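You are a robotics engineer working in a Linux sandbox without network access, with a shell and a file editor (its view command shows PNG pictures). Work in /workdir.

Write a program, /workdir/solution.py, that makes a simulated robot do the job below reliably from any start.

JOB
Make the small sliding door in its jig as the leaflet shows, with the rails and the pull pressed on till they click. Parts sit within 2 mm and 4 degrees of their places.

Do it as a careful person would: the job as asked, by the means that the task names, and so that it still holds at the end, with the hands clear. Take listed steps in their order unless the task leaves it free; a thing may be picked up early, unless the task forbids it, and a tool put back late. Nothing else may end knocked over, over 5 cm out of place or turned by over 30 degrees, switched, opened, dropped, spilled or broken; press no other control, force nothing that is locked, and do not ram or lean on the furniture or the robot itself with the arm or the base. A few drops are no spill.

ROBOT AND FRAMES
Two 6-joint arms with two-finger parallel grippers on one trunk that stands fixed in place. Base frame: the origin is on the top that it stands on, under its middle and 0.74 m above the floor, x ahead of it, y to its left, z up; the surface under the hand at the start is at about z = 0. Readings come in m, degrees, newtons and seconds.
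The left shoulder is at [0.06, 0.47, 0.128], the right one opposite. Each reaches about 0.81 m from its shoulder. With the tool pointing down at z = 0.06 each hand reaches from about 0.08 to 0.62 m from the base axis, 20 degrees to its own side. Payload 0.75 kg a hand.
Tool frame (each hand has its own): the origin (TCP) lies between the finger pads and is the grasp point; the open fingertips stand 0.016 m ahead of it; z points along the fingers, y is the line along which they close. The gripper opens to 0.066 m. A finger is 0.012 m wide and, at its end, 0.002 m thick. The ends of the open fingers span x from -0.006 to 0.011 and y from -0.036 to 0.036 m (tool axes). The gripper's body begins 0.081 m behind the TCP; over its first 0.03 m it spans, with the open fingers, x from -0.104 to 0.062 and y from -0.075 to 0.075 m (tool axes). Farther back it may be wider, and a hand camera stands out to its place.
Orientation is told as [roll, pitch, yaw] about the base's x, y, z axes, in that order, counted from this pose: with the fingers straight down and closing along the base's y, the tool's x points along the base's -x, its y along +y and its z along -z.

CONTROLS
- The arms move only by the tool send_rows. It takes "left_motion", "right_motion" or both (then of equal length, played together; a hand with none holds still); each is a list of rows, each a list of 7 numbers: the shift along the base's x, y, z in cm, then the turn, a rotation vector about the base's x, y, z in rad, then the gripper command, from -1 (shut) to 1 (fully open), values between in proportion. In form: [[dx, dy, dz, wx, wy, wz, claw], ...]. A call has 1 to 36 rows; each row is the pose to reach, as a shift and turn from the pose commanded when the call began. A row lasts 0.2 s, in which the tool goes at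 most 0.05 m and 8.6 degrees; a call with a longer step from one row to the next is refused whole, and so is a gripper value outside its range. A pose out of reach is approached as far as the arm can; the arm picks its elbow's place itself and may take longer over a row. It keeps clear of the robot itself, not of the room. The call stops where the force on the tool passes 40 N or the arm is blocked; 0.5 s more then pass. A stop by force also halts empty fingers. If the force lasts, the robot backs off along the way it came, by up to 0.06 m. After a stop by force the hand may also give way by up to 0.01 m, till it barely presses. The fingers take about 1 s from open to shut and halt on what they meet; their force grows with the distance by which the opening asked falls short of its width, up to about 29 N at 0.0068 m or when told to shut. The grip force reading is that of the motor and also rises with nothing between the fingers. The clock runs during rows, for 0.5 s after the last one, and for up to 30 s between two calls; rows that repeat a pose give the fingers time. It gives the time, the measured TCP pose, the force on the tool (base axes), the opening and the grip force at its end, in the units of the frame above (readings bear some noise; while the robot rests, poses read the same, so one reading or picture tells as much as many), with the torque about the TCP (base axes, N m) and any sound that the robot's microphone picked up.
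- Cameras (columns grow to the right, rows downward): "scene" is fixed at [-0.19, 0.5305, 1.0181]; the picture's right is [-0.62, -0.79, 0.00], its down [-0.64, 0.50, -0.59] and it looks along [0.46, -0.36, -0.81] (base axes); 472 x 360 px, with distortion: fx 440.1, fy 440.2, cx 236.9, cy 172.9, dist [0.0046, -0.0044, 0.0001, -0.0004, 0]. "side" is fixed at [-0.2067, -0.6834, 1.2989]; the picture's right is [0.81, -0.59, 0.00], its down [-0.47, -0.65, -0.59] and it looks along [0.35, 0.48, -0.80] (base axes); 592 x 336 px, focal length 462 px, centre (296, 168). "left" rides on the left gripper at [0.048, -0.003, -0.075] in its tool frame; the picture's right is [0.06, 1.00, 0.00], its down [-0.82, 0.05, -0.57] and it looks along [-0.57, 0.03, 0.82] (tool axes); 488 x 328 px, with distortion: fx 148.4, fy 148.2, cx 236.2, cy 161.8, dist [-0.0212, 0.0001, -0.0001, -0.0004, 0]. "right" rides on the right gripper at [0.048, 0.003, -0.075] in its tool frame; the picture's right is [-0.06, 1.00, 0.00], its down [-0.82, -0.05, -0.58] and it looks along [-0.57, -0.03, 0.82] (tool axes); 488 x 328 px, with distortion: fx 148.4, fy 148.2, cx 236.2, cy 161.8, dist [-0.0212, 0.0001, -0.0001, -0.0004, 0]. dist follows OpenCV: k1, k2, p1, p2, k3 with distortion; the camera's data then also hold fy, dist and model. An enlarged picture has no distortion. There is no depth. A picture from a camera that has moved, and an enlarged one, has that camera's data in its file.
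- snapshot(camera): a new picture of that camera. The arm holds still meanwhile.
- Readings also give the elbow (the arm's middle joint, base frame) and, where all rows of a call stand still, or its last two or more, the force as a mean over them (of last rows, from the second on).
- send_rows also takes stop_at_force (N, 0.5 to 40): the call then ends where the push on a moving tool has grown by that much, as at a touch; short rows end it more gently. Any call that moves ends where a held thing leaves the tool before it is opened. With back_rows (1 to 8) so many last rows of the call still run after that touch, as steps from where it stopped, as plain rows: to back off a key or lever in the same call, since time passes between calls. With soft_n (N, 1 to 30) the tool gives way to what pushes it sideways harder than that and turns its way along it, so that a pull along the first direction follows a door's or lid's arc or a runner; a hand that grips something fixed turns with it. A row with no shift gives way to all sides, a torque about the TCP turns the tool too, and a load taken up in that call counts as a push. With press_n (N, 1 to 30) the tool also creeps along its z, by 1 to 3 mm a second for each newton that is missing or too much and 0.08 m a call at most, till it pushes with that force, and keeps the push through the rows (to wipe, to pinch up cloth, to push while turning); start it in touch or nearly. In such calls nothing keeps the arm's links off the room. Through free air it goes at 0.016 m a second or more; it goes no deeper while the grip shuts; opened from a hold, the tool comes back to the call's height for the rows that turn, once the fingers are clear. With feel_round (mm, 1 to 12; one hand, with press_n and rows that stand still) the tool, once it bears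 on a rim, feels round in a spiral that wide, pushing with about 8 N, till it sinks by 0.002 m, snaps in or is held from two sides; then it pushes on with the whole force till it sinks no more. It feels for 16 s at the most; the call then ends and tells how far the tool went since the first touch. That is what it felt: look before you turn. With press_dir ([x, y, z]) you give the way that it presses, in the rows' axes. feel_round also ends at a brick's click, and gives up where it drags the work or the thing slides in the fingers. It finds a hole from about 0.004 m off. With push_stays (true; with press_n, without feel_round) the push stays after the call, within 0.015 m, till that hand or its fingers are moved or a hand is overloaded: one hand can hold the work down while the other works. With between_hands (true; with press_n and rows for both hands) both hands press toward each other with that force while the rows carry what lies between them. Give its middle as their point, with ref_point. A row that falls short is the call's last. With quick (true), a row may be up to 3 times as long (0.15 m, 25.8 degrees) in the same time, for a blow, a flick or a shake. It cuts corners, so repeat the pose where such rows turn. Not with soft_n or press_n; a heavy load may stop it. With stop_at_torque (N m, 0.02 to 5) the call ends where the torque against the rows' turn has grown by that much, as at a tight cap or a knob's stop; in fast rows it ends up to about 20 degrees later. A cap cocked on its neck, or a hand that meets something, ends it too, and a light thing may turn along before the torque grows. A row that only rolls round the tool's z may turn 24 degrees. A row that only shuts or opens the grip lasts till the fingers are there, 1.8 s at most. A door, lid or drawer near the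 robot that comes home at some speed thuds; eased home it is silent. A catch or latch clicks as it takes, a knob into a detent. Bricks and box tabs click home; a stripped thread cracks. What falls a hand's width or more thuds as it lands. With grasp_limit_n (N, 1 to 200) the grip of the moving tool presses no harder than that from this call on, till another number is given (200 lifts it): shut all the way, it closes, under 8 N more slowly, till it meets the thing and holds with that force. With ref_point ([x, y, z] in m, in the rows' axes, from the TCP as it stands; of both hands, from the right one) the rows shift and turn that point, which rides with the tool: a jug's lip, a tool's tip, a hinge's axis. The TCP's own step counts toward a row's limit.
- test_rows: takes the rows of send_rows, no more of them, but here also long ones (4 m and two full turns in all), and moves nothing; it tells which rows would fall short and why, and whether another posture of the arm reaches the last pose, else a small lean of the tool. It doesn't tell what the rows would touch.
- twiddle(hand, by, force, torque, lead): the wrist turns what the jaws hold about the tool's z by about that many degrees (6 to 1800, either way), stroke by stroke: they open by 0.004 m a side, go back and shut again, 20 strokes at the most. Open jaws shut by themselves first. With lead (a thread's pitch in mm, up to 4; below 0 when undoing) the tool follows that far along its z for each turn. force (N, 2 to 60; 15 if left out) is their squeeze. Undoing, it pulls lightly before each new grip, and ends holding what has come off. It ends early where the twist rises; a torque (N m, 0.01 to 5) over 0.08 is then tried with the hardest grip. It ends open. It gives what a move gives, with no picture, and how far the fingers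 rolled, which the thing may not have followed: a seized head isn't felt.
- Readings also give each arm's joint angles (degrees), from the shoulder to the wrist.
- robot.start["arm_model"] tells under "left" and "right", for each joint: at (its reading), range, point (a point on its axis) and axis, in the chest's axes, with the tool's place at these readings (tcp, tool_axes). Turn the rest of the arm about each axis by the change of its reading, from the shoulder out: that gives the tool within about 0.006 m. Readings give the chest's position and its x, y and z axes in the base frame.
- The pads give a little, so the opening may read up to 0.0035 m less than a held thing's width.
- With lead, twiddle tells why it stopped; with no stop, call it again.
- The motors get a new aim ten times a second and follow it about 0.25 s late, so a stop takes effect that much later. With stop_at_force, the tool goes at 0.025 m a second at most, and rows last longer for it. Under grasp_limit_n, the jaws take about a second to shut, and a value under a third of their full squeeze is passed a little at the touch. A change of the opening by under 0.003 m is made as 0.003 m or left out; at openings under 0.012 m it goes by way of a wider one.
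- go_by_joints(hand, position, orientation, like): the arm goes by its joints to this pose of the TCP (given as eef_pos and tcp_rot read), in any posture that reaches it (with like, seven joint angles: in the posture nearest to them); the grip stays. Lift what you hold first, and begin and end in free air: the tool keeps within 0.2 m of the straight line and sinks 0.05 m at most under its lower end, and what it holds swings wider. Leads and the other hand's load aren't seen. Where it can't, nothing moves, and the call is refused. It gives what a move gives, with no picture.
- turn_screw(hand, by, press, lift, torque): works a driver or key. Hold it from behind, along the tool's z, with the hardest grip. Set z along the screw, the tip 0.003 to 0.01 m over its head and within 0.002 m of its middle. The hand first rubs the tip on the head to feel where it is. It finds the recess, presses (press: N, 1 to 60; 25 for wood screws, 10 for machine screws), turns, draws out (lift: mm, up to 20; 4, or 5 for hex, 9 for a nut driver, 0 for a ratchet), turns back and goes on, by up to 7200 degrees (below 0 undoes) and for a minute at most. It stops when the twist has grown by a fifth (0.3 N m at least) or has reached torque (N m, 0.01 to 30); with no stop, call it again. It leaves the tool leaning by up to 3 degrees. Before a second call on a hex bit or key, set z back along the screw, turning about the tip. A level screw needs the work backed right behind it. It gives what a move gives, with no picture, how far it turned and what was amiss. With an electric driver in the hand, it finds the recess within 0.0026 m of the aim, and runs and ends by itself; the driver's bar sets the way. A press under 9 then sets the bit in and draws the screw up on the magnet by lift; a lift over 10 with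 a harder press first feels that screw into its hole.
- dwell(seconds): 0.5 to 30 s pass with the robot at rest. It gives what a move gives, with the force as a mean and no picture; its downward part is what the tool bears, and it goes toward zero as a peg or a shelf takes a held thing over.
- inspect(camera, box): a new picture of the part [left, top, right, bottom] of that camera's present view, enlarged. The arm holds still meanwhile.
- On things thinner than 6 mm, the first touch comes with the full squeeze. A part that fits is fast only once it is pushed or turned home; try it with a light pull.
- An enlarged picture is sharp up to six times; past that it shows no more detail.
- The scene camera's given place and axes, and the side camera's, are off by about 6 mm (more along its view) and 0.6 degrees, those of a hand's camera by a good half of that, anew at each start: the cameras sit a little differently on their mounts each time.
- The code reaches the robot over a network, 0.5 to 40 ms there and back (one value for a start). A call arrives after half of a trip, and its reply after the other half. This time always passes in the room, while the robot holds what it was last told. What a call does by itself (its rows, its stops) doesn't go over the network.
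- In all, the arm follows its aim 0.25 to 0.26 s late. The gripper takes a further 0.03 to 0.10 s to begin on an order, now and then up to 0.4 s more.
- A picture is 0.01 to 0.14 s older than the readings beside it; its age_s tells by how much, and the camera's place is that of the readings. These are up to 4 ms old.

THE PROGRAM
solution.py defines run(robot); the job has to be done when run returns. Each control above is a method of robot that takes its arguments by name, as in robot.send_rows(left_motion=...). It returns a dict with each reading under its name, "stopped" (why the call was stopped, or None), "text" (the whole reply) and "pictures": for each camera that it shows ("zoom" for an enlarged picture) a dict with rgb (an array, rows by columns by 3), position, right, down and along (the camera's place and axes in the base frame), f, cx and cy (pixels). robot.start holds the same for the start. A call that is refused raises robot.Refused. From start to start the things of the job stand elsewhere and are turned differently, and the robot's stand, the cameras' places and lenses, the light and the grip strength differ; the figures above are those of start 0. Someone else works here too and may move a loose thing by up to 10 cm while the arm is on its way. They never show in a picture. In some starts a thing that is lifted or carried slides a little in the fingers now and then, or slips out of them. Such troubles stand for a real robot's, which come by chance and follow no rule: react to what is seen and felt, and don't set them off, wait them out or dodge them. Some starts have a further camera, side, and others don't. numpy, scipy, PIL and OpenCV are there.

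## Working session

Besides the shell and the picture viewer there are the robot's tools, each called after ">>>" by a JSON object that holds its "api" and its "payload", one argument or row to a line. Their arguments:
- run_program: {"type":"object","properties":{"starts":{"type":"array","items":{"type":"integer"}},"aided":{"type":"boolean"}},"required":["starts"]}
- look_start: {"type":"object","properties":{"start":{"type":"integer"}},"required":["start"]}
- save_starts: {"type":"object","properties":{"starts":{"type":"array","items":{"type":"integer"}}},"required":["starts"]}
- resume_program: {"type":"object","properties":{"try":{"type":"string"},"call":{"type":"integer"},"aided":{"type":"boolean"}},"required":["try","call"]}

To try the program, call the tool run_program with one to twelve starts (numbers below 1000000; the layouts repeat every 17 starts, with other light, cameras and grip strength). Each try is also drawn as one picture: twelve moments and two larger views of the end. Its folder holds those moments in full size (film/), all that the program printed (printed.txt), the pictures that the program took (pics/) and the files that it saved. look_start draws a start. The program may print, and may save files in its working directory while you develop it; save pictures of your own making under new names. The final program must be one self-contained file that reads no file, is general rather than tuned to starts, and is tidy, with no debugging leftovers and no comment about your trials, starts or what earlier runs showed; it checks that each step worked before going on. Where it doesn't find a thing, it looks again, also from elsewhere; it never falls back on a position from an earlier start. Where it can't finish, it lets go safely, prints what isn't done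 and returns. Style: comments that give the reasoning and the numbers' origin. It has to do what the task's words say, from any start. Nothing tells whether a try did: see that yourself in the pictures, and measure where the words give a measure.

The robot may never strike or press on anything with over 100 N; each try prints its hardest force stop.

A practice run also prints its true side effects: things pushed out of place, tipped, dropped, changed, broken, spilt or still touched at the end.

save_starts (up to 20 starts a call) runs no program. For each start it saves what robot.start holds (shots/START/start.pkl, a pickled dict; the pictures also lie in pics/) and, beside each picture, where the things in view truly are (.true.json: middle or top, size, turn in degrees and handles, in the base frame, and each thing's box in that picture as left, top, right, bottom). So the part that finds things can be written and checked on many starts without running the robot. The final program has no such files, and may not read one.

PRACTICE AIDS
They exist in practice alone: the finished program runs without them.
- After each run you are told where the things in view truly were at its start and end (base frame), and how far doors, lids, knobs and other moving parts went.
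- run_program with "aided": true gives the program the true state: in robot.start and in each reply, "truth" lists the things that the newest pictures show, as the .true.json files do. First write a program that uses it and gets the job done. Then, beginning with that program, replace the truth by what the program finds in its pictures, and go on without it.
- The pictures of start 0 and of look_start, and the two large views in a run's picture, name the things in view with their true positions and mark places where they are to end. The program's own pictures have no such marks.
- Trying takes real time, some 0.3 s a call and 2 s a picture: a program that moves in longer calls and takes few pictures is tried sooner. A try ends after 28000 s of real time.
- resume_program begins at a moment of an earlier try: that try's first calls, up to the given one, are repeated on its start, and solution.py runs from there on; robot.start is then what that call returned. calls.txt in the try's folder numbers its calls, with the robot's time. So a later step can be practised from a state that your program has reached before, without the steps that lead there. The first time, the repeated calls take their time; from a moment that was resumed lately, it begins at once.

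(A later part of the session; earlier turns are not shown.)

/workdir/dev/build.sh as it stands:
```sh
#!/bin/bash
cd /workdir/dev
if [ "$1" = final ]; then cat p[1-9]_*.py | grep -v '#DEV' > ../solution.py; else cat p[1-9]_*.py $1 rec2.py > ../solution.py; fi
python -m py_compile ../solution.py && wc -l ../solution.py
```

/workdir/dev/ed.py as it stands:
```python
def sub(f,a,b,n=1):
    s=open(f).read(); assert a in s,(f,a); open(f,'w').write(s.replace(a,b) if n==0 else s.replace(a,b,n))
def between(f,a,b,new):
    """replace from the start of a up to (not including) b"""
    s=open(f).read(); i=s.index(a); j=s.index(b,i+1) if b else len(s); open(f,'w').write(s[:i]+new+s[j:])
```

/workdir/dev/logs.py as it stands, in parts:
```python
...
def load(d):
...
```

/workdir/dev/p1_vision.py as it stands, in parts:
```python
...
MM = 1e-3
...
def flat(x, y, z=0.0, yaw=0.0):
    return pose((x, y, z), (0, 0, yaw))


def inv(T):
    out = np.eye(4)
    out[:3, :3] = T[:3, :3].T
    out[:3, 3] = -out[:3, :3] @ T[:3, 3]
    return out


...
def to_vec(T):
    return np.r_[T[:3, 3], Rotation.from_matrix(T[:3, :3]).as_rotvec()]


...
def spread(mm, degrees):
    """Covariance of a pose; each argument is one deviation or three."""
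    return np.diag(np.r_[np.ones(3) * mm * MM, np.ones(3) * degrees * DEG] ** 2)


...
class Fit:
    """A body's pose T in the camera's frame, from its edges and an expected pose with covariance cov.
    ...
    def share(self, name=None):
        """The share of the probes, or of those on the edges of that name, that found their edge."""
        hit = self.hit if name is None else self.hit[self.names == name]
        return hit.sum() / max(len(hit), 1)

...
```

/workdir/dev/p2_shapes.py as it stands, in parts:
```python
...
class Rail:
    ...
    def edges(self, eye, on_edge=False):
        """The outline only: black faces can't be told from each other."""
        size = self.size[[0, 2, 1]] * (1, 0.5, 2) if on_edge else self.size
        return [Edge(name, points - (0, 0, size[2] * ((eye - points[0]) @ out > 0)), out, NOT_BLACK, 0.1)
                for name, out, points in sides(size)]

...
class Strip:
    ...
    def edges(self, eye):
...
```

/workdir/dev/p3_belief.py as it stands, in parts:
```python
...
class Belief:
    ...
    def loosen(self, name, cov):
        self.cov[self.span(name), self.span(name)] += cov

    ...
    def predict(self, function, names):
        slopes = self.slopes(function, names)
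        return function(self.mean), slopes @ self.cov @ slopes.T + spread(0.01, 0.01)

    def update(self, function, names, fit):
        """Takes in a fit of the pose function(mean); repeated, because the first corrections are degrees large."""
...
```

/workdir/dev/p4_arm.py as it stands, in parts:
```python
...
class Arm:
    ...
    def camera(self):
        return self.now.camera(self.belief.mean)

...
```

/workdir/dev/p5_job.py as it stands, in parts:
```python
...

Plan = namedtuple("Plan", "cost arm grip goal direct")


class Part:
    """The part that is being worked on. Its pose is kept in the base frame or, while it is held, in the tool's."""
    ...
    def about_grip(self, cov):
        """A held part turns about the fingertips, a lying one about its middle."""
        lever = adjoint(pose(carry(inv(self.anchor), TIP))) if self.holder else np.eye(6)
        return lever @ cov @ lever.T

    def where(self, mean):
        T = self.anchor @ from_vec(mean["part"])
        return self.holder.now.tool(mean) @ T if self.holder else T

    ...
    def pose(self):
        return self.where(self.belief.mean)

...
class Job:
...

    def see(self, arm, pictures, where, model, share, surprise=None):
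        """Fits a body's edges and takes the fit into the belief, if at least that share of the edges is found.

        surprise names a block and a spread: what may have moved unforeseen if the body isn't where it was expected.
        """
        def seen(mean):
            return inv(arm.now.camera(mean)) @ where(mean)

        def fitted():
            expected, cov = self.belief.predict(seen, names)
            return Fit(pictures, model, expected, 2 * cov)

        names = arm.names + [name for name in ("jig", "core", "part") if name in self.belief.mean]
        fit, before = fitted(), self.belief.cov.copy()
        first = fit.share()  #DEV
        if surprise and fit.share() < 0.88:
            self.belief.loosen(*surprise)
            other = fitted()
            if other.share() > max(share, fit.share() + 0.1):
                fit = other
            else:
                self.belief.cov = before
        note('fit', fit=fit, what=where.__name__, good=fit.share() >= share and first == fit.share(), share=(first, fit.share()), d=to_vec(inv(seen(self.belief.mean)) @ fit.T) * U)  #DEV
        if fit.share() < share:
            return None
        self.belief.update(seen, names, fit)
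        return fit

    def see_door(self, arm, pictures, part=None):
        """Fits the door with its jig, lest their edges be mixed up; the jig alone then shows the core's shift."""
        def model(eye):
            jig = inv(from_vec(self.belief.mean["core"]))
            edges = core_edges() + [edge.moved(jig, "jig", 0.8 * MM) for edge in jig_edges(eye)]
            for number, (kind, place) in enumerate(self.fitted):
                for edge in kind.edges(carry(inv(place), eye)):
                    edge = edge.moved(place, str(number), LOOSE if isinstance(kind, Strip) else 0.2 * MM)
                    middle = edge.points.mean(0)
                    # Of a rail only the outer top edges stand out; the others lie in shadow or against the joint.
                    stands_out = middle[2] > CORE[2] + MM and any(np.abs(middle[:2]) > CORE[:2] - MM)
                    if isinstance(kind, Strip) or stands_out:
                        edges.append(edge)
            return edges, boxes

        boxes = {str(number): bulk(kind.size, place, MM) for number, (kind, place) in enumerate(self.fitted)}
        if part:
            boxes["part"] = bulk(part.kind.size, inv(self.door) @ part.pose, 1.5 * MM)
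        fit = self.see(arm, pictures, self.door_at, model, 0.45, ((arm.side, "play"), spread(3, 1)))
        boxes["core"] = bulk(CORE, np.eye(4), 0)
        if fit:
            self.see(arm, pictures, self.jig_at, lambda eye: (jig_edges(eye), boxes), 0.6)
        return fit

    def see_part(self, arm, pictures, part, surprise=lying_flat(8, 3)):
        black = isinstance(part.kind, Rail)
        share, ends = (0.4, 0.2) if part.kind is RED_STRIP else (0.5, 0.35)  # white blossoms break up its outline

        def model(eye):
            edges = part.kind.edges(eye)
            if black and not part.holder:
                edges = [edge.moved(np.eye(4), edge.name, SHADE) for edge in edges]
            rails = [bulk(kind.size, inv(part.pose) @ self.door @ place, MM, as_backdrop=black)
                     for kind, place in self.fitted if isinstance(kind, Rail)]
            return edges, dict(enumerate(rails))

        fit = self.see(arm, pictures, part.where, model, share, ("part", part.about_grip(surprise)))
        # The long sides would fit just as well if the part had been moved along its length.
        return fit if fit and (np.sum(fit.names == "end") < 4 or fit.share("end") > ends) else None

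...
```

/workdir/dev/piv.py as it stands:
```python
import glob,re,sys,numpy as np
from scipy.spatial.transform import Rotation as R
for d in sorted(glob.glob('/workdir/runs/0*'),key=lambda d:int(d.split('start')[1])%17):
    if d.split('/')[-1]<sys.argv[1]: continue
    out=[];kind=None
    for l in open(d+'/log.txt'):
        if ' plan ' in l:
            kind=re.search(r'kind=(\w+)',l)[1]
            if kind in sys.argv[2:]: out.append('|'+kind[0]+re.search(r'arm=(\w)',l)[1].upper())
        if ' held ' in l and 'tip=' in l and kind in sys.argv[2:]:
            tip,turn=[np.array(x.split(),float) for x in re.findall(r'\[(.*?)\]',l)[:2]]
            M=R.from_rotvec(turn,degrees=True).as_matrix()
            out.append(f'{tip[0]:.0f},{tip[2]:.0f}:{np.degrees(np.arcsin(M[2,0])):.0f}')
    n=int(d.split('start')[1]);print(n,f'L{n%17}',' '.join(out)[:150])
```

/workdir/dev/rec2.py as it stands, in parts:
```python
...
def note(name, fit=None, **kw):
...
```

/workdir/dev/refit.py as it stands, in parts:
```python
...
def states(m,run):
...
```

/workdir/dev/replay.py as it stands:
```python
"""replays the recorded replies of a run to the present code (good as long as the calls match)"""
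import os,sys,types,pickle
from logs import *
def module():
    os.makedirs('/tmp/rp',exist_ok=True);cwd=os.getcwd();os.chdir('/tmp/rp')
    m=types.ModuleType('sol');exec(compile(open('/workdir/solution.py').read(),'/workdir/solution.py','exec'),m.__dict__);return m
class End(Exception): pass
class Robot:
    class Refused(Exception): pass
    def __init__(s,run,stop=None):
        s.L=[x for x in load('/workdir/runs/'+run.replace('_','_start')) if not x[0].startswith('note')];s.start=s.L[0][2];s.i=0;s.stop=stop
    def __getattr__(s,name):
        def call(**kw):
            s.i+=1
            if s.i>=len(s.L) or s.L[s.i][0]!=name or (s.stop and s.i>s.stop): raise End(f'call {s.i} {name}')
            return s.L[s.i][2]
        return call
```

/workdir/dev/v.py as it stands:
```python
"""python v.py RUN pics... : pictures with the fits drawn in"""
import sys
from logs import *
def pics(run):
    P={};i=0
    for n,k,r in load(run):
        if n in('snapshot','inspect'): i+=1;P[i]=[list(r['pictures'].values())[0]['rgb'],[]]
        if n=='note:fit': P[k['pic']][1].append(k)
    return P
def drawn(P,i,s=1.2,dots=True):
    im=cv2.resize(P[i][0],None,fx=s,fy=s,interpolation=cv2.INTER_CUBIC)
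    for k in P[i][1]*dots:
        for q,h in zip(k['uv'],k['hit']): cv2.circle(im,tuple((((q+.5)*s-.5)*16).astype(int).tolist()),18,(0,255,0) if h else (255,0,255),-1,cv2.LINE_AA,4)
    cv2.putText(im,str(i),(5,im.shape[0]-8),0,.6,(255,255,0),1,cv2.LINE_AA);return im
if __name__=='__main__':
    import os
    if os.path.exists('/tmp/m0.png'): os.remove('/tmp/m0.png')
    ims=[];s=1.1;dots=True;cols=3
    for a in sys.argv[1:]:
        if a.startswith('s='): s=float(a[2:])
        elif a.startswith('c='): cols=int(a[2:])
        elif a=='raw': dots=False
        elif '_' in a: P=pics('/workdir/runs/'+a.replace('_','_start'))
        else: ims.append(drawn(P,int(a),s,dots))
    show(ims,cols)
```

```bash
cd /workdir/dev; bash build.sh final; ../S 028 2>&1 | cut -c1-160
```

```text
1688 ../solution.py
87 (L2) 1125 980.4 s sen picks 9 felt 0 settle 5 | The door is assembled.
88 (L3) 1010 859.6 s sen picks 8 felt 1 settle 4 | The door is assembled.
     c767 p142 t630 TROUBLE why=the pull has moved T=brass:353,-544,7,71,0
89 (L4) 1043 869.2 s sen picks 10 felt 0 settle 5 | The door is assembled.
90 (L5) 1109 1065.8 s se picks 9 felt 6 settle 4 | The door is assembled.
     c760 p138 t736 TROUBLE why=the short rail won't go down into its place T=short:267,56,45,-91,5
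91 (L6) 908 765.7 s send picks 8 felt 1 settle 3 | The door is assembled.
     c263 p74 t228 TROUBLE why=the long rail has moved T=long:382,318,6,-80,0
92 (L7) 936 795.7 s send picks 9 felt 1 settle 4 | The door is assembled.
93 (L8) 916 847.9 s send picks 10 felt 0 settle 3 | The door is assembled.
     c279 p74 t249 TEXT text=stopped in row 7 (left hand): the held thing left the tool; the commanded pose is now the measured one
     c279 p74 t249 TROUBLE why=the long rail slipped out of the fingers T=long:402,311,6,-93,0
     c346 p98 t335 TEXT text=stopped in row 7 (left hand): the held thing left the tool; the commanded pose is now the measured one
     c346 p98 t335 TROUBLE why=the long rail slipped out of the fingers T=long:396,319,6,-95,0
94 (L9) 1051 872.4 s sen picks 9 felt 1 settle 5 | The door is assembled.
95 (L10) 1026 864.3 s sen picks 9 felt 1 settle 3 | The door is assembled.
96 (L11) 974 857.0 s send picks 9 felt 1 settle 3 | The door is assembled.
     c428 p90 t370 TEXT text=stopped in row 7 (left hand): the held thing left the tool; the commanded pose is now the measured one
     c428 p90 t370 TROUBLE why=the long rail slipped out of the fingers T=long:412,230,6,-98,0
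97 (L12) 867 762.2 s send picks 8 felt 1 settle 4 | The door is assembled.
98 (L13) 1037 918.5 s sen picks 11 felt 1 settle 4 | The door is assembled.
     c205 p56 t188 TEXT text=stopped in row 14 (left hand): the held thing left the tool; the commanded pose is now the measured one
     c205 p56 t188 TROUBLE why=the red strip slipped out of the fingers T=red:293,-30,18,-91,5
     c372 p107 t351 TEXT text=stopped in row 7 (left hand): the held thing left the tool; the commanded pose is now the measured one
     c372 p107 t351 TROUBLE why=the long rail slipped out of the fingers T=long:306,322,6,99,0
```

```bash
cd /workdir/dev; bash build.sh >/dev/null; awk -F'[c ]' '$2>=560 && $2<=900' ../runs/028_start90/log.txt | grep -Ev ' steer | seen | test | sink | align | TEXT |what=jig_at| route ' | sed 's/ t[0-9]* / /' | cut -c1-200 | head -60; python piv.py 028 red 2>&1 | cut -c1-160 | tail -14;  bash build.sh final
```

```text
c560 p117 touch d=[-0.0 -0.4 -0.3 -0.0 0.0 0.2] push=-0.5764 T=short:282,-221,36,-90,0
c570 p117 light d=[-0.9 -0.5 -0.7 -1.1 1.3 0.1] push=12.74 k=True T=short:281,-221,24,-90,1
c570 p117 down d=[-0.9 -0.5 -0.7 -1.1 1.3 0.1] push=12.74 k=True T=short:281,-221,24,-90,1
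c577 p117 DONE kind=short rail T=short:281,-221,24,-90,0
c581 p120 fit what=where good=True share=1/1 d=[-2.3 -4.0 -0.7 0.0 -0.1 1.7] found={end:10/10 side:53/53}
c582 p120 plan kind=short rail cost=1.704 arm=right at=[334.8 -400.2 -0.0 0.0 -0.0 54.6] grip=[27.3 -0.0 18.5 0.0 0.0 180.0] goal=[140.0 0.0 90.0] direct=True
c586 p123 fit what=where good=True share=1/1 d=[-0.0 0.0 -0.1 0.0 -0.0 0.1] found={end:10/10 side:54/54}
c591 p126 fit what=where good=True share=1/1 d=[-1.4 -0.1 -0.6 0.0 -0.3 -0.0] found={end:11/11 side:52/52}
c612 p126 gripped w=0.0191 miss=[1.2 -0.6 0.3 -0.2 -0.2 -0.2] tip=[28.8 0.7 2.1]
c616 p129 fit what=where good=True share=1/1 d=[-1.1 -0.2 0.3 0.2 -0.8 0.4] found={end:16/16 side:46/46}
c616 p129 held tip=[30.0 0.0 1.4] turn=[-1.5 -0.2 -179.6] T=short:338,-399,65,146,1
c620 p132 fit what=where good=True share=1/1 d=[0.1 -0.0 0.0 -0.1 -0.0 -0.0] found={end:16/16 side:37/37}
c620 p132 held tip=[29.9 0.1 1.3] turn=[-1.6 -0.1 -179.6] T=short:283,33,75,-90,0
c620 p132 fit what=door_at good=False share=0.7273/0.8657 d=[0.3 1.4 -5.7 -2.5 -1.6 -0.3] found={0:13/14 2:4/6 3:48/74 4:3/3 core:15/15 jig:104/104}
c637 p132 hover d=[0.1 -0.9 4.8 -0.2 0.3 0.0] T=short:277,59,40,-90,3
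c644 p132 touch d=[-0.1 -0.8 2.4 -0.1 0.4 -0.0] push=9.961 T=short:277,59,36,-90,1
c646 p132 light d=[-0.6 -0.5 12.7 0.2 0.3 -0.0] push=12.94 k=False T=short:277,59,33,-91,3
c653 p132 felt d=[-0.6 0.5 12.0 0.1 0.9 -0.6] push=6.176 k=False T=short:281,-219,24,-90,0
c656 p132 felt d=[-1.0 -2.8 10.7 -0.9 0.9 -0.5] push=12.19 k=False T=short:280,-219,24,-90,0
c666 p135 fit what=where good=False share=0/0.9767 d=[-1.8 0.2 -2.1 0.9 -7.5 -0.3] found={end:16/16 side:26/27}
c666 p135 held tip=[31.9 0.0 -0.7] turn=[-13.3 -1.5 -179.5] T=short:278,32,57,-90,7
c666 p135 fit what=door_at good=False share=0.484/0.9099 d=[2.2 -0.2 -0.2 -2.1 0.8 -0.0] found={0:11/11 1:0/1 2:8/9 3:66/79 core:13/13 jig:104/109}
c683 p135 hover d=[-0.3 -0.5 5.1 -0.2 0.1 0.0] T=short:274,62,40,-90,4
c690 p135 touch d=[-0.1 -1.5 2.8 -0.3 0.3 0.1] push=8.357 T=short:274,63,36,-90,0
c692 p135 light d=[-0.3 -1.9 13.0 -0.1 0.3 0.1] push=14.18 k=False T=short:274,63,33,-90,3
c697 p135 felt d=[-0.3 -2.7 11.8 0.2 0.8 -0.7] push=9.303 k=False T=short:274,64,33,-91,3
c701 p135 felt d=[-0.6 -2.1 9.8 -1.6 1.3 -1.9] push=11.11 k=False T=short:280,-220,24,-90,0
c710 p138 fit what=where good=False share=0/0.9355 d=[-0.9 0.4 0.3 0.9 -8.2 -0.4] found={end:15/15 side:14/16}
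c710 p138 held tip=[32.4 -0.2 -5.6] turn=[26.0 2.8 177.8] T=short:267,35,65,-90,7
c710 p138 fit what=door_at good=True share=1/1 d=[-0.0 -0.5 -0.2 0.3 0.3 0.0] found={0:6/6 1:2/2 2:7/7 3:9/9 core:9/9 jig:239/239}
c732 p138 hover d=[0.1 -1.0 4.4 -0.3 0.3 0.1] T=short:274,62,39,-90,3
c740 p138 touch d=[0.2 -0.3 0.8 0.2 0.3 -0.0] push=8.732 T=short:274,61,33,-90,3
c742 p138 light d=[0.2 -0.4 12.9 0.2 0.3 -0.0] push=15.07 k=False T=short:274,61,33,-90,3
c748 p138 felt d=[0.0 0.1 10.3 -0.5 1.0 -1.1] push=11.81 k=False T=short:280,-219,24,-90,0
c754 p138 felt d=[-0.3 -2.5 10.1 -0.5 1.2 0.1] push=13.49 k=False T=short:274,63,33,-89,3
c760 p138 TROUBLE why=the short rail won't go down into its place T=short:267,56,45,-91,5
c781 p139 fit what=door_at good=True share=0.8738/0.8738 d=[0.6 0.4 0.2 0.1 0.1 0.2] found={0:7/7 1:4/5 2:14/14 3:4/4 4:7/7 core:7/7 jig:47/59}
c783 p140 fit what=door_at good=True share=0.9091/0.9091 d=[-0.0 0.5 0.3 -0.1 0.0 -0.0] found={0:2/2 1:2/5 2:18/18 3:26/26 4:5/5 jig:47/54}
c785 p141 fit what=door_at good=True share=0.938/0.938 d=[-0.7 0.0 1.8 -0.1 -0.1 0.2] found={0:5/5 1:3/5 2:22/22 3:22/22 4:8/8 core:4/5 jig:57/62}
c787 p142 fit what=door_at good=True share=0.803/0.803 d=[-0.9 -0.2 1.0 0.1 0.0 0.0] found={0:3/3 1:3/3 2:7/7 3:7/7 core:0/4 jig:33/42}
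c789 p143 fit what=door_at good=True share=0.9569/0.9569 d=[-0.5 0.6 0.1 -0.1 0.1 0.1] found={0:7/7 1:4/7 2:5/5 3:23/23 core:7/7 jig:65/67}
c791 p144 fit what=door_at good=True share=0.9464/0.9464 d=[0.1 -0.5 0.7 -0.1 -0.1 -0.0] found={0:11/11 1:4/8 2:20/20 3:1/1 core:12/12 jig:58/60}
c794 p145 fit what=door_at good=True share=0.8739/0.8739 d=[1.0 -0.2 -0.2 -0.1 0.1 0.0] found={0:7/7 1:4/5 2:18/18 3:4/4 4:8/8 core:6/7 jig:50/62}
c796 p146 fit what=door_at good=True share=0.7661/0.7661 d=[0.2 0.8 -0.9 -0.2 -0.3 -0.2] found={0:7/7 1:2/7 2:10/10 3:22/22 core:7/8 jig:47/70}
c798 p147 fit what=door_at good=True share=0.9798/0.9798 d=[0.1 0.3 0.4 0.1 -0.0 0.1] found={0:5/5 1:4/5 2:12/12 3:12/12 4:4/4 core:7/7 jig:53/54}
c800 p148 fit what=door_at good=True share=0.8519/0.8519 d=[1.2 0.3 1.2 0.1 0.1 0.1] found={0:3/3 1:3/3 2:5/5 3:6/6 4:0/3 core:5/5 jig:24/29}
c802 p149 fit what=door_at good=True share=0.9787/0.9787 d=[0.1 1.3 -0.7 0.0 -0.1 -0.1] found={3:18/18 core:0/1 jig:28/28}
c804 p150 fit what=door_at good=True share=0.9481/0.9481 d=[0.4 -1.1 -0.8 -0.1 -0.1 0.0] found={1:6/9 2:19/19 core:5/5 jig:43/44}
c804 p150 leaflet at=[450.0 -171.0 0.0 0.0 0.0 4.0] door=[277.0 -79.2 0.0 0.0 0.0 89.8]
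c813 p156 onedge lying=0.7672 standing=0.6814
c813 p156 fit what=where good=True share=0.7586/0.7586 d=[-4.0 -5.2 -0.5 -0.0 -0.1 -1.5] found={end:20/20 side:68/96}
c813 p156 lies kind=short rail at=[-313.6 -62.6 -0.0 -0.0 -0.0 -33.1] T=short:344,-392,6,147,0
c813 p156 holes ratio=1
c814 p156 plan kind=short rail cost=1.81 arm=right at=[338.2 -393.1 -0.0 0.0 -0.0 56.7] grip=[27.3 -0.0 18.5 0.0 0.0 180.0] goal=[140.0 0.0 90.0] direct=True
c818 p159 fit what=where good=True share=1/1 d=[0.0 -0.2 0.0 -0.0 0.0 -0.1] found={end:10/10 side:54/54}
c823 p162 fit what=where good=True share=1/1 d=[-1.4 -0.3 -0.4 0.1 -0.2 -0.1] found={end:12/12 side:54/54}
c844 p162 gripped w=0.0191 miss=[0.0 -0.2 -0.5 0.0 -0.0 -0.2] tip=[30.0 0.4 3.0]
c848 p165 fit what=where good=True share=1/1 d=[-2.0 -0.1 -0.3 0.4 -0.5 0.3] found={end:15/15 side:47/47}
c848 p165 held tip=[32.1 0.0 3.1] turn=[-0.7 -0.5 -179.8] T=short:340,-393,63,147,1
c854 p168 fit what=where good=True share=1/1 d=[-0.1 -0.1 -0.4 -0.0 0.4 -0.0] found={end:15/15 side:48/48}
87 L2 |rL 0,-2:0 0,-2:0
88 L3 |rL 2,-4:-0 2,-4:-0
89 L4 |rL -12,-1:-30 -12,-0:-30 |rL -0,-1:-0 -1,-1:-0
90 L5 |rL 1,-2:15 1,-2:15
91 L6 |rL 1,-3:-0 1,2:0
92 L7 |rL 1,-3:-0 1,-3:-0
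93 L8 |rL 1,-4:-1 1,2:-0
94 L9 |rL 0,-3:-1 0,-3:-1
95 L10 |rL 2,-3:0 2,-3:0
96 L11 |rL 1,-2:-0 1,-2:-0
97 L12 |rL 2,-4:-0 1,-4:-0
98 L13 |rL 0,-3:-0 |rR -0,0:0 -0,0:0
1688 ../solution.py
```

```bash
cd /workdir/dev; bash build.sh >/dev/null; OMP_NUM_THREADS=1 python v.py 028_90 130 131 132 133 134 135 s=0.8 2>&1 | cut -c1-200; grep -h 'what=door_at good=False' ../runs/02[018]_*/log.txt | wc -l; grep 'what=door_at good=False' ../runs/02[018]_*/log.txt | sed 's/..\/runs\///; s/\/log.txt//; s/ t[0-9]* fit what=door_at good=False//' | cut -c1-190 | head -30; bash build.sh final
```

```text
29
020_start57:c762 p152 share=0.7368/0.8807 d=[0.1 1.1 1.3 -0.6 0.7 -0.4] found={0:2/2 2:13/13 3:29/29 4:7/7 5:5/5 jig:40/53}
020_start59:c1467 p538 share=0.8148/0.9252 d=[-2.3 -0.1 -0.6 0.8 -0.7 -0.0] found={0:6/6 1:6/11 2:0/2 3:68/68 core:2/2 jig:17/18}
020_start69:c59 p28 share=0/0 d=[0.0 0.0 0.0 0.0 0.0 0.0]
021_start68:c767 p189 share=0.7727/0.907 d=[0.8 -0.1 2.4 -1.1 1.1 -0.1] found={0:12/12 1:7/11 2:2/2 3:14/14 jig:4/4}
021_start71:c685 p158 share=0.7105/0.8333 d=[0.4 1.8 1.7 -1.0 -0.9 0.1] found={0:7/7 1:2/7 2:11/11 3:25/27 4:3/4 core:8/8 jig:39/50}
021_start71:c783 p183 share=0.6395/0.8333 d=[0.8 -0.3 0.7 -2.6 1.7 -0.1] found={0:5/10 1:0/3 2:4/4 3:44/59 jig:72/74}
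021_start71:c1024 p219 share=0.637/0.7381 d=[-0.2 -1.6 3.5 1.2 1.0 0.2] found={0:5/11 1:6/11 2:2/2 3:42/63 jig:38/39}
021_start71:c1240 p256 share=0.6519/0.8938 d=[1.7 -1.3 4.7 -0.4 2.4 0.4] found={0:7/11 1:5/11 2:3/4 3:62/62 jig:24/25}
021_start73:c573 p125 share=0.838/0.9833 d=[0.3 -0.9 2.6 -1.0 1.5 0.1] found={0:15/15 1:0/2 2:3/3 3:8/8 core:5/5 jig:146/147}
021_start76:c745 p198 share=0/0 d=[0.0 0.0 0.0 0.0 0.0 0.0]
021_start76:c767 p200 share=0.7328/0.8855 d=[0.4 1.1 1.7 -1.4 0.6 -0.0] found={0:3/4 1:7/7 2:16/16 3:30/30 core:9/11 jig:51/63}
021_start76:c835 p228 share=0/0 d=[0.0 0.0 0.0 0.0 0.0 0.0]
021_start76:c857 p230 share=0.7094/0.8655 d=[0.1 1.1 0.8 -1.1 0.2 0.2] found={0:3/4 1:3/3 2:20/20 3:29/29 core:4/6 jig:44/57}
021_start76:c924 p258 share=0/0 d=[0.0 0.0 0.0 0.0 0.0 0.0]
021_start76:c947 p260 share=0.7698/0.9048 d=[0.2 0.6 0.6 -1.0 0.2 0.1] found={0:3/4 1:8/8 2:18/18 3:28/29 core:6/9 jig:51/58}
021_start76:c966 p269 share=0.7986/0.9517 d=[2.3 0.9 3.4 -0.1 -0.7 0.2] found={0:7/10 1:11/11 2:16/16 3:25/25 core:11/14 jig:68/69}
021_start76:c1015 p288 share=0/0 d=[0.0 0.0 0.0 0.0 0.0 0.0]
021_start76:c1036 p290 share=0.696/0.874 d=[-0.1 0.8 1.0 -1.3 -0.1 0.2] found={0:3/4 1:7/7 2:18/19 3:30/30 core:5/8 jig:48/59}
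021_start76:c1103 p318 share=0/0 d=[0.0 0.0 0.0 0.0 0.0 0.0]
021_start76:c1125 p320 share=0.736/0.888 d=[0.2 0.9 1.1 -1.4 0.1 0.1] found={0:3/4 1:5/5 2:19/19 3:29/29 core:5/9 jig:50/59}
021_start76:c1193 p348 share=0/0 d=[0.0 0.0 0.0 0.0 0.0 0.0]
021_start76:c1212 p350 share=0.6111/0.7874 d=[0.0 0.6 1.2 -1.5 -0.0 0.2] found={0:3/4 1:6/6 2:17/19 3:28/29 core:3/9 jig:43/60}
021_start76:c1231 p359 share=0.8045/0.9394 d=[2.5 1.4 2.6 -0.2 -0.6 0.3] found={0:7/10 1:11/11 2:16/16 3:17/21 core:12/13 jig:61/61}
021_start77:c1491 p326 share=0.7455/0.9455 d=[-2.0 -0.5 0.3 -1.2 0.1 -0.2] found={0:3/3 1:1/4 2:2/2 3:36/36 jig:10/10}
028_start88:c779 p147 share=0.8182/0.9192 d=[-2.2 1.7 3.4 -0.3 0.6 -0.5] found={0:3/3 1:1/3 2:9/9 3:23/23 5:7/7 jig:48/54}
028_start88:c786 p150 share=0.7207/0.8661 d=[-0.0 0.9 1.3 -1.0 -0.3 -0.1] found={0:3/3 1:1/3 2:13/13 3:22/28 4:4/4 5:8/8 jig:46/53}
028_start88:c792 p153 share=0.789/0.9541 d=[3.3 1.3 3.5 -0.3 -0.8 0.2] found={0:3/3 1:1/3 2:14/14 3:23/24 4:8/8 jig:55/57}
028_start90:c620 p132 share=0.7273/0.8657 d=[0.3 1.4 -5.7 -2.5 -1.6 -0.3] found={0:13/14 2:4/6 3:48/74 4:3/3 core:15/15 jig:104/104}
028_start90:c666 p135 share=0.484/0.9099 d=[2.2 -0.2 -0.2 -2.1 0.8 -0.0] found={0:11/11 1:0/1 2:8/9 3:66/79 core:13/13 jig:104/109}
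1688 ../solution.py
```

View /tmp/m0.png

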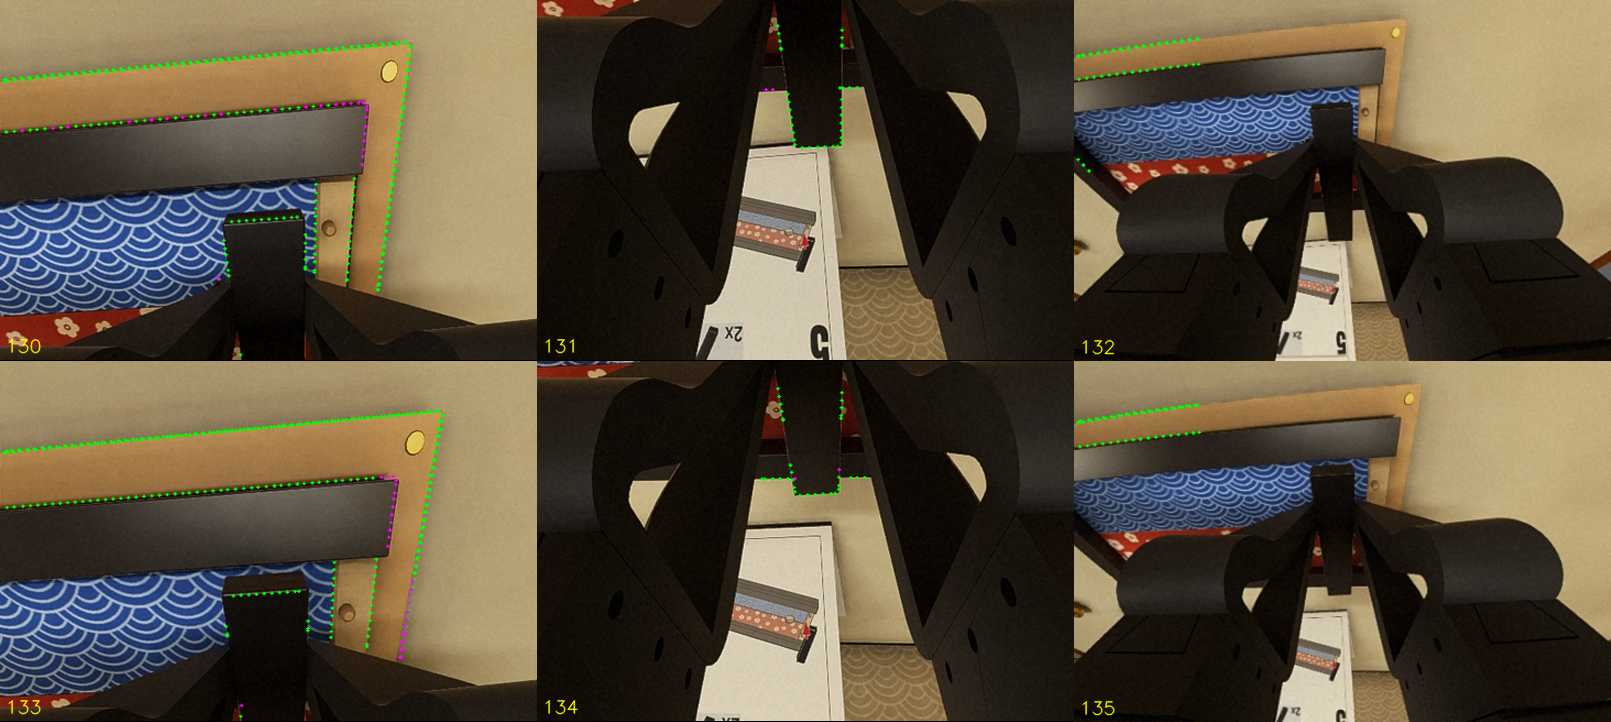

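```bash
cd /workdir/dev; bash build.sh >/dev/null; cp ../solution.py /tmp/devsol.py; bash build.sh final >/dev/null; sed -i "s#open('/workdir/solution.py').read(),'/workdir/solution.py'#open('/tmp/devsol.py').read(),'/tmp/devsol.py'#" replay.py; cat > dev.sh <<'EOF'
#!/bin/bash
cd /workdir/dev; cat p[1-9]_*.py rec2.py > /tmp/devsol.py
EOF
python - <<'EOF' 2>&1 | cut -c1-260
from logs import *
L=load('/workdir/runs/028_start90');p=0
for n,k,r in L:
    if n in('snapshot','inspect'):
        p+=1
        if p in (132,):
            for t in r['truth']: print({a:b for a,b in t.items() if a not in('box','size','boxes')})
EOF
grep 'what=door_at good=False' ../runs/01[4-9]_*/log.txt | grep -v 'share=0/0 ' | sed 's/..\/runs\///; s/\/log.txt//; s/ t[0-9]* fit what=door_at good=False//; s/ found.*//' | awk '{split($3,a,"[=/]"); if (a[2]<0.6) print}' | cut -c1-120 | head -20
```

```text
{'name': 'red blossom strip', 'centre': [0.31, -0.08, 0.016], 'yaw': -90.0, 'tilt': 0, 'foot_top_z': [0.014, 0.018]}
{'name': 'blue wave strip', 'centre': [0.253, -0.081, 0.016], 'yaw': -90.0, 'tilt': 0, 'foot_top_z': [0.014, 0.018]}
{'name': 'long black rail', 'centre': [0.219, -0.081, 0.024], 'yaw': 90.0, 'tilt': 0, 'foot_top_z': [0.018, 0.03]}
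{'name': 'short black rail', 'centre': [0.283, 0.033, 0.075], 'yaw': -90.0, 'tilt': 0, 'foot_top_z': [0.069, 0.081]}
{'name': 'long black rail', 'centre': [0.343, -0.081, 0.024], 'yaw': -90.0, 'tilt': 0, 'foot_top_z': [0.018, 0.03]}
{'name': 'short black rail', 'centre': [0.281, -0.221, 0.024], 'yaw': -90.0, 'tilt': 0, 'foot_top_z': [0.018, 0.03]}
{'name': 'brass pull', 'centre': [0.437, -0.449, 0.007], 'yaw': 81.0, 'tilt': 0, 'foot_top_z': [0.0, 0.015]}
{'name': 'sliding door core', 'centre': [0.281, -0.081, 0.015], 'yaw': -90.0, 'tilt': 0, 'foot_top_z': [0.004, 0.025]}
{'name': 'strip rest', 'centre': [0.084, 0.168, 0.008], 'yaw': -92.0, 'tilt': 0, 'foot_top_z': [0.0, 0.016]}
{'name': 'door leaflet', 'centre': [0.553, -0.165, 0.133], 'yaw': -86.0, 'tilt': 0, 'foot_top_z': [0.0, 0.265]}
014_start11:c908 p297 share=0.5161/0.6951 d=[0.5 -1.4 0.1 -1.5 -1.4 0.5]
015_start35:c369 p132 share=0.586/0.7964 d=[1.0 0.0 -7.0 0.4 -1.8 -0.1]
015_start35:c399 p142 share=0.4231/0.6446 d=[1.2 0.1 -7.1 0.3 -1.6 0.0]
015_start35:c429 p152 share=0/0.7697 d=[1.2 0.1 -6.9 0.4 -1.6 0.0]
015_start35:c459 p162 share=0/0.8072 d=[0.9 -0.1 -6.8 0.4 -1.5 -0.0]
015_start35:c550 p192 share=0.3608/0.4671 d=[1.7 -0.3 -6.3 -0.0 -1.6 -0.1]
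015_start35:c580 p202 share=0.4167/0.4167 d=[0.6 -0.9 1.1 0.2 0.3 0.5]
```

```bash
cd /workdir/dev; cat > doorev.py <<'EOF'
"""error (mm, door frame) of the held part relative to the door after see_door, for variants"""
from refit import *
import warnings;warnings.simplefilter('ignore')
m=module();got={};m.note=lambda name,fit=None,**kw:kw.get('what')=='door_at' and got.update(fit=fit,**kw)
see=m.Job.see;out=[]
for d in sorted(sum((glob.glob(f'/workdir/runs/{r}*') for r in sys.argv[2:]),[])):
    run=os.path.basename(d).replace('_start','_')
    TR=[None]+[r.get('truth') for n,k,r in load(d) if n in('snapshot','inspect')]
    for label,k,j,arm,part,pics in states(m,run):
        if not label.startswith('door') or not part or not part.holder: continue
        tr=TR[k['pic']];key=part.kind.name.split()
        core=[t['centre'] for t in tr if 'core' in t['name']];c=[t['centre'] for t in tr if all(w in t['name'] for w in key)]
        if not core or not c: continue
        c=min(c,key=lambda c:np.linalg.norm(c-part.pose[:3,3]));true=np.array([c[1]-core[0][1],core[0][0]-c[0],c[2]])
        ps=pics();row=dict(run=run,pic=k['pic'],kind=part.kind.name)
        err=lambda:((m.inv(j.door)@part.pose@m.flat(0,0,part.kind.size[2]/2))[:3,3]-true)*1000
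        row['prior']=err()
        for v in 'AB':
            j.belief.mean,j.belief.cov=dict(k['mean']),k['cov'].copy()
            m.Job.see=see if v=='A' else lambda s,a,p,w,mo,sh,su=None:see(s,a,p,w,mo,sh)
            j.see_door(arm,ps,part);row[v]=err();row[v+'s']=got['share']
            if v=='A' and got['share'][0]==got['share'][1]: row['B']=row['A'];break
        out.append(row)
pickle.dump(out,open(sys.argv[1],'wb'))
EOF
cat > doorev2.py <<'EOF'
import pickle,sys,numpy as np
np.set_printoptions(precision=1,suppress=True,floatmode='fixed')
R=sum((pickle.load(open(f,'rb')) for f in sys.argv[1:]),[])
for kind in sorted({r['kind'] for r in R}):
    S=[r for r in R if r['kind']==kind];print(kind,len(S),*[f"{v} rms {np.sqrt(np.mean([r[v]**2 for r in S],0))}" for v in('prior','A','B')])
for r in R:
    if r['As'][0]!=r['As'][1] or np.abs(r['A'][:2]).max()>2.2: print(r['run'],r['pic'],r['kind'][:5],'%.2f/%.2f'%r['As'],'prior',r['prior'],'A',r['A'],'B',r['B'])
EOF
export OMP_NUM_THREADS=1; (timeout 560 python doorev.py /tmp/a.pkl 020 028_start8 015_start35 > /tmp/a.txt 2>&1 & timeout 560 python doorev.py /tmp/b.pkl 021 028_start9 > /tmp/b.txt 2>&1; wait); tail -3 /tmp/a.txt /tmp/b.txt 2>/dev/null| cut -c1-200; python doorev2.py /tmp/a.pkl /tmp/b.pkl | cut -c1-160
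```

```text
blue strip 37 prior rms [1.3 0.7 0.9] A rms [1.0 0.4 0.6] B rms [1.0 0.4 0.6]
long rail 78 prior rms [20.6  0.7  1.4] A rms [20.5  0.6  1.4] B rms [20.5  0.6  1.4]
pull 62 prior rms [0.7 0.6 0.8] A rms [0.5 0.6 0.6] B rms [0.5 0.6 0.6]
red strip 43 prior rms [2.0 0.5 1.1] A rms [2.0 0.4 0.4] B rms [2.0 0.4 0.4]
short rail 122 prior rms [1.1 1.6 0.6] A rms [0.9 1.7 0.8] B rms [0.8 1.5 0.7]
020_59 538 short 0.81/0.93 prior [-2.0 -1.6  0.2] A [ 1.2 -0.5  2.3] B [ 0.1 -0.8 -0.9]
020_61 145 short 0.70/0.70 prior [ 3.2 -0.2  0.2] A [ 3.3 -0.7 -0.9] B [ 3.3 -0.7 -0.9]
020_65 132 short 0.77/0.77 prior [ 0.7  0.2 -0.4] A [-3.0  0.6 -0.6] B [-3.0  0.6 -0.6]
028_89 52 red s 0.99/0.99 prior [11.3 -0.0  0.4] A [11.5 -0.5 -0.1] B [11.5 -0.5 -0.1]
021_68 189 short 0.77/0.91 prior [ 1.5 -0.8  0.2] A [-0.4 -1.6  0.3] B [ 0.5 -0.4 -0.4]
021_71 180 short 0.85/0.85 prior [ 0.6 -2.3 -0.4] A [-1.1 -2.4 -0.6] B [-1.1 -2.4 -0.6]
021_71 183 short 0.64/0.83 prior [ 1.3 -4.0 -1.3] A [-1.7 -7.5  3.0] B [ 0.6 -4.0 -0.7]
021_71 219 short 0.64/0.74 prior [-0.7 -3.4 -0.6] A [-2.4 -0.9 -1.6] B [-0.1 -1.9 -1.4]
021_71 256 short 0.65/0.89 prior [ 2.3 -0.9  0.0] A [-3.3 -1.5  1.4] B [ 0.3 -0.6 -0.0]
021_71 343 short 0.94/0.94 prior [ 0.4 -6.4 -2.9] A [-0.8 -5.6 -2.4] B [-0.8 -5.6 -2.4]
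021_71 346 short 0.96/0.96 prior [ 0.5 -9.1 -1.8] A [ 0.4 -9.0 -2.5] B [ 0.4 -9.0 -2.5]
021_71 376 short 0.85/0.85 prior [ 0.8 -3.4 -0.1] A [ 0.0 -3.0 -0.4] B [ 0.0 -3.0 -0.4]
021_73 125 short 0.84/0.98 prior [ 1.0 -1.6 -0.7] A [-0.9 -1.8  0.1] B [ 0.3 -0.9 -0.8]
021_77 232 red s 0.99/0.99 prior [-2.9 -0.1  0.6] A [-2.8  0.0 -0.1] B [-2.8  0.0 -0.1]
021_77 260 long  0.84/0.84 prior [-75.3   0.7   0.8] A [-74.9   0.7   0.7] B [-74.9   0.7   0.7]
021_77 263 long  0.82/0.82 prior [-75.2   0.9  -4.0] A [-74.8   1.2  -3.6] B [-74.8   1.2  -3.6]
021_77 266 long  0.80/0.80 prior [-76.7  -2.7  -3.8] A [-76.5  -2.1  -3.9] B [-76.5  -2.1  -3.9]
021_77 326 short 0.75/0.95 prior [-1.8 -0.0  0.8] A [ 0.1 -1.7  0.3] B [-0.2 -0.4 -0.1]
021_78 119 short 0.70/0.70 prior [ 2.3  0.0 -0.4] A [ 2.6 -0.6 -1.3] B [ 2.6 -0.6 -1.3]
021_83 80 long  0.89/0.89 prior [-71.1   0.2  -0.9] A [-71.2   0.7  -0.8] B [-71.2   0.7  -0.8]
021_83 83 long  0.88/0.88 prior [-72.8   2.1  -5.7] A [-72.5   2.0  -5.8] B [-72.5   2.0  -5.8]
021_83 86 long  0.82/0.82 prior [-73.8   0.2  -4.3] A [-73.8   0.2  -4.7] B [-73.8   0.2  -4.7]
028_90 132 short 0.73/0.87 prior [-0.5 -1.5 -1.3] A [ 1.6 -5.3  0.6] B [ 0.3 -2.5 -0.9]
028_90 135 short 0.48/0.91 prior [ 1.9 -5.2 -1.7] A [-1.1 -7.1  0.1] B [ 0.5 -5.6 -2.2]
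028_90 138 short 1.00/1.00 prior [-1.0 -7.3 -1.4] A [-1.2 -6.5 -0.8] B [-1.2 -6.5 -0.8]
028_90 168 short 0.98/0.98 prior [ 3.1  0.7 -1.5] A [ 2.6 -0.3 -1.9] B [ 2.6 -0.3 -1.9]
028_95 127 short 0.80/0.80 prior [ 2.3 -0.0 -0.1] A [ 2.6 -0.2 -1.1] B [ 2.6 -0.2 -1.1]
```

```bash
cd /workdir/dev; mkdir -p old/v7; cp -n p[1-5]_*.py old/v7/; python - <<'EOF'
from ed import *
f='p5_job.py'
between(f,'    def see(self, arm','    def see_door','''    def fit(self, arm, pictures, where, model):
        """Fits the edges of a body whose pose, for a mean of the belief, is where(mean)."""
        expected, cov = self.belief.predict(*self.from_camera(arm, where))
        return Fit(pictures, model, expected, 2 * cov)  # doubled, since the belief leaves out small errors

    def from_camera(self, arm, where):
        """A body's pose in an arm's camera as a function of the belief's mean, and the blocks that it depends on."""
        names = arm.names + [name for name in ("jig", "core", "part") if name in self.belief.mean]
        return lambda mean: inv(arm.now.camera(mean)) @ where(mean), names

    def see(self, arm, pictures, where, model, share, surprise=None):
        """Takes a fit into the belief, if it finds at least that share of the edges."""
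        fit, before = self.fit(arm, pictures, where, model), self.belief.cov.copy()
        first = fit.share()  #DEV
        if surprise and fit.share() < surprise.below:
            self.belief.loosen(surprise.block, surprise.cov)
            other = self.fit(arm, pictures, where, model)
            if other.share() > max(share, fit.share() + 0.1):
                fit = other
            else:
                self.belief.cov = before
        note('fit', fit=fit, what=where.__name__, good=fit.share() >= share and first == fit.share(), share=(first, fit.share()), d=to_vec(inv(where(self.belief.mean)) @ arm.camera @ fit.T) * U)  #DEV
        if fit.share() < share:
            return None
        self.belief.update(*self.from_camera(arm, where), fit)
        return fit

''')
sub(f,'''Plan = namedtuple("Plan", "cost arm grip goal direct")
''','''Plan = namedtuple("Plan", "cost arm grip goal direct")
# Where a fit finds too small a share of the edges, this block of the belief may have moved unforeseen, by this spread.
Surprise = namedtuple("Surprise", "below block cov")
''')
sub(f,'''        boxes = {str(number): bulk''','''        def share_with(core):
            self.belief.mean["core"] = core
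            return self.fit(arm, pictures, self.door_at, model).share() + 0.05 * (core is believed)

        boxes = {str(number): bulk''')
sub(f,'''        fit = self.see(arm, pictures, self.door_at, model, 0.45, ((arm.side, "play"), spread(3, 1)))
''','''        # The work may have pushed the core into any corner of its pocket.
        believed = self.belief.mean["core"]
        if self.fitted and share_with(believed) < 0.95:
            pushed = [np.array([x, y, 0, 0, 0, 0]) * 1.1 * MM for x in (-1, 1) for y in (-1, 1)]
            self.belief.mean["core"] = max([believed] + pushed, key=share_with)
            note('core', was=believed * U, now=self.belief.mean["core"] * U)  #DEV
        # Only a fit that fails outright is put down to the arm: a poor one would just be bent onto the wrong edges.
        fit = self.see(arm, pictures, self.door_at, model, 0.45, Surprise(0.45, (arm.side, "play"), spread(3, 1)))
''')
sub(f,'''("part", part.about_grip(surprise)))''','''Surprise(0.88, "part", part.about_grip(surprise)))''')
s=open('doorev.py').read()
i=s.index("        for v in 'AB'");j=s.index("        out.append")
open('doorev.py','w').write(s[:i]+"        j.see_door(arm,ps,part);row['D']=err();row['Ds']=got['share']\n"+s[j:])
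EOF
cat > doorev3.py <<'EOF'
import pickle,sys,numpy as np
np.set_printoptions(precision=1,suppress=True,floatmode='fixed')
L=lambda *fs:sum((pickle.load(open(f'/tmp/{f}.pkl','rb')) for f in fs),[])
R=[{**a,**b} for a,b in zip(L('a','b'),L('c','d')) if np.abs(a['prior']).max()<5]
for kind in sorted({r['kind'] for r in R}):
    S=[r for r in R if r['kind']==kind];print(kind,len(S),*[f"{v} rms {np.round(np.sqrt(np.mean([r[v]**2 for r in S],0)),2).tolist()}" for v in('prior','B','D')])
for r in R:
    if np.abs(r['D']-r['B']).max()>0.7 or np.abs(r['D'][:2]).max()>2.2: print(r['run'],r['pic'],r['kind'][:5],'%.2f>%.2f'%(r['As'][0],r['Ds'][1]),'prior',r['prior'],'B',r['B'],'D',r['D'])
EOF
bash dev.sh; export OMP_NUM_THREADS=1; (timeout 560 python doorev.py /tmp/c.pkl 020 028_start8 015_start35 > /tmp/a.txt 2>&1 & timeout 560 python doorev.py /tmp/d.pkl 021 028_start9 > /tmp/b.txt 2>&1; wait); tail -n 3 /tmp/a.txt /tmp/b.txt 2>/dev/null| cut -c1-200; python doorev3.py | cut -c1-160
```

```text
==> /tmp/a.txt <==

==> /tmp/b.txt <==
blue strip 37 prior rms [1.29, 0.74, 0.94] B rms [0.96, 0.4, 0.57] D rms [0.96, 0.4, 0.57]
long rail 72 prior rms [0.66, 0.6, 1.0] B rms [0.45, 0.53, 0.96] D rms [0.45, 0.52, 0.96]
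pull 62 prior rms [0.71, 0.62, 0.75] B rms [0.53, 0.63, 0.65] D rms [0.54, 0.61, 0.65]
red strip 42 prior rms [1.03, 0.49, 1.14] B rms [0.86, 0.39, 0.39] D rms [0.86, 0.39, 0.39]
short rail 118 prior rms [1.14, 1.03, 0.44] B rms [0.82, 0.82, 0.64] D rms [0.84, 0.95, 0.68]
020_61 145 short 0.70>0.70 prior [ 3.2 -0.2  0.2] B [ 3.3 -0.7 -0.9] D [ 3.3 -0.7 -0.9]
020_65 132 short 0.77>0.85 prior [ 0.7  0.2 -0.4] B [-3.0  0.6 -0.6] D [ 1.7  0.2 -0.3]
028_87 126 short 0.85>0.95 prior [-2.2 -0.3  0.1] B [-0.1  0.6  0.3] D [-0.4  0.1 -0.4]
028_88 133 short 0.76>0.94 prior [ 1.9 -0.9  0.4] B [ 0.4 -0.2  0.1] D [ 0.7 -3.0 -1.4]
021_70 119 short 0.86>0.95 prior [-1.9 -0.1 -0.3] B [-1.4 -0.0 -0.5] D [ 0.4  0.1 -0.7]
021_71 141 short 0.72>0.83 prior [-1.6 -0.8 -0.1] B [-0.5  0.1  0.3] D [-0.4 -1.0 -0.7]
021_71 180 short 0.85>0.85 prior [ 0.6 -2.3 -0.4] B [-1.1 -2.4 -0.6] D [-1.1 -2.4 -0.6]
021_71 183 short 0.64>0.89 prior [ 1.3 -4.0 -1.3] B [ 0.6 -4.0 -0.7] D [ 0.1 -4.9 -1.1]
021_71 219 short 0.64>0.90 prior [-0.7 -3.4 -0.6] B [-0.1 -1.9 -1.4] D [ 0.3 -1.3 -0.2]
021_71 376 short 0.85>0.85 prior [ 0.8 -3.4 -0.1] B [ 0.0 -3.0 -0.4] D [ 0.0 -3.0 -0.4]
021_76 288 short 0.00>0.76 prior [-0.5 -0.7 -0.5] B [-0.5 -0.7 -0.5] D [-2.0 -0.5 -0.6]
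021_76 318 short 0.00>0.92 prior [-0.9 -1.0 -0.1] B [-0.9 -1.0 -0.1] D [-2.4 -2.9 -0.1]
021_77 232 red s 0.99>0.99 prior [-2.9 -0.1  0.6] B [-2.8  0.0 -0.1] D [-2.8  0.0 -0.1]
021_78 119 short 0.70>0.70 prior [ 2.3  0.0 -0.4] B [ 2.6 -0.6 -1.3] D [ 2.6 -0.6 -1.3]
021_83 146 short 0.68>0.81 prior [-0.9  0.2  0.4] B [-0.4  0.4  0.2] D [-1.6  0.4  0.5]
028_90 132 short 0.73>0.92 prior [-0.5 -1.5 -1.3] B [ 0.3 -2.5 -0.9] D [ 0.3 -3.4 -2.1]
028_90 168 short 0.98>0.98 prior [ 3.1  0.7 -1.5] B [ 2.6 -0.3 -1.9] D [ 2.6 -0.3 -1.9]
028_95 127 short 0.80>0.80 prior [ 2.3 -0.0 -0.1] B [ 2.6 -0.2 -1.1] D [ 2.6 -0.2 -1.1]
```

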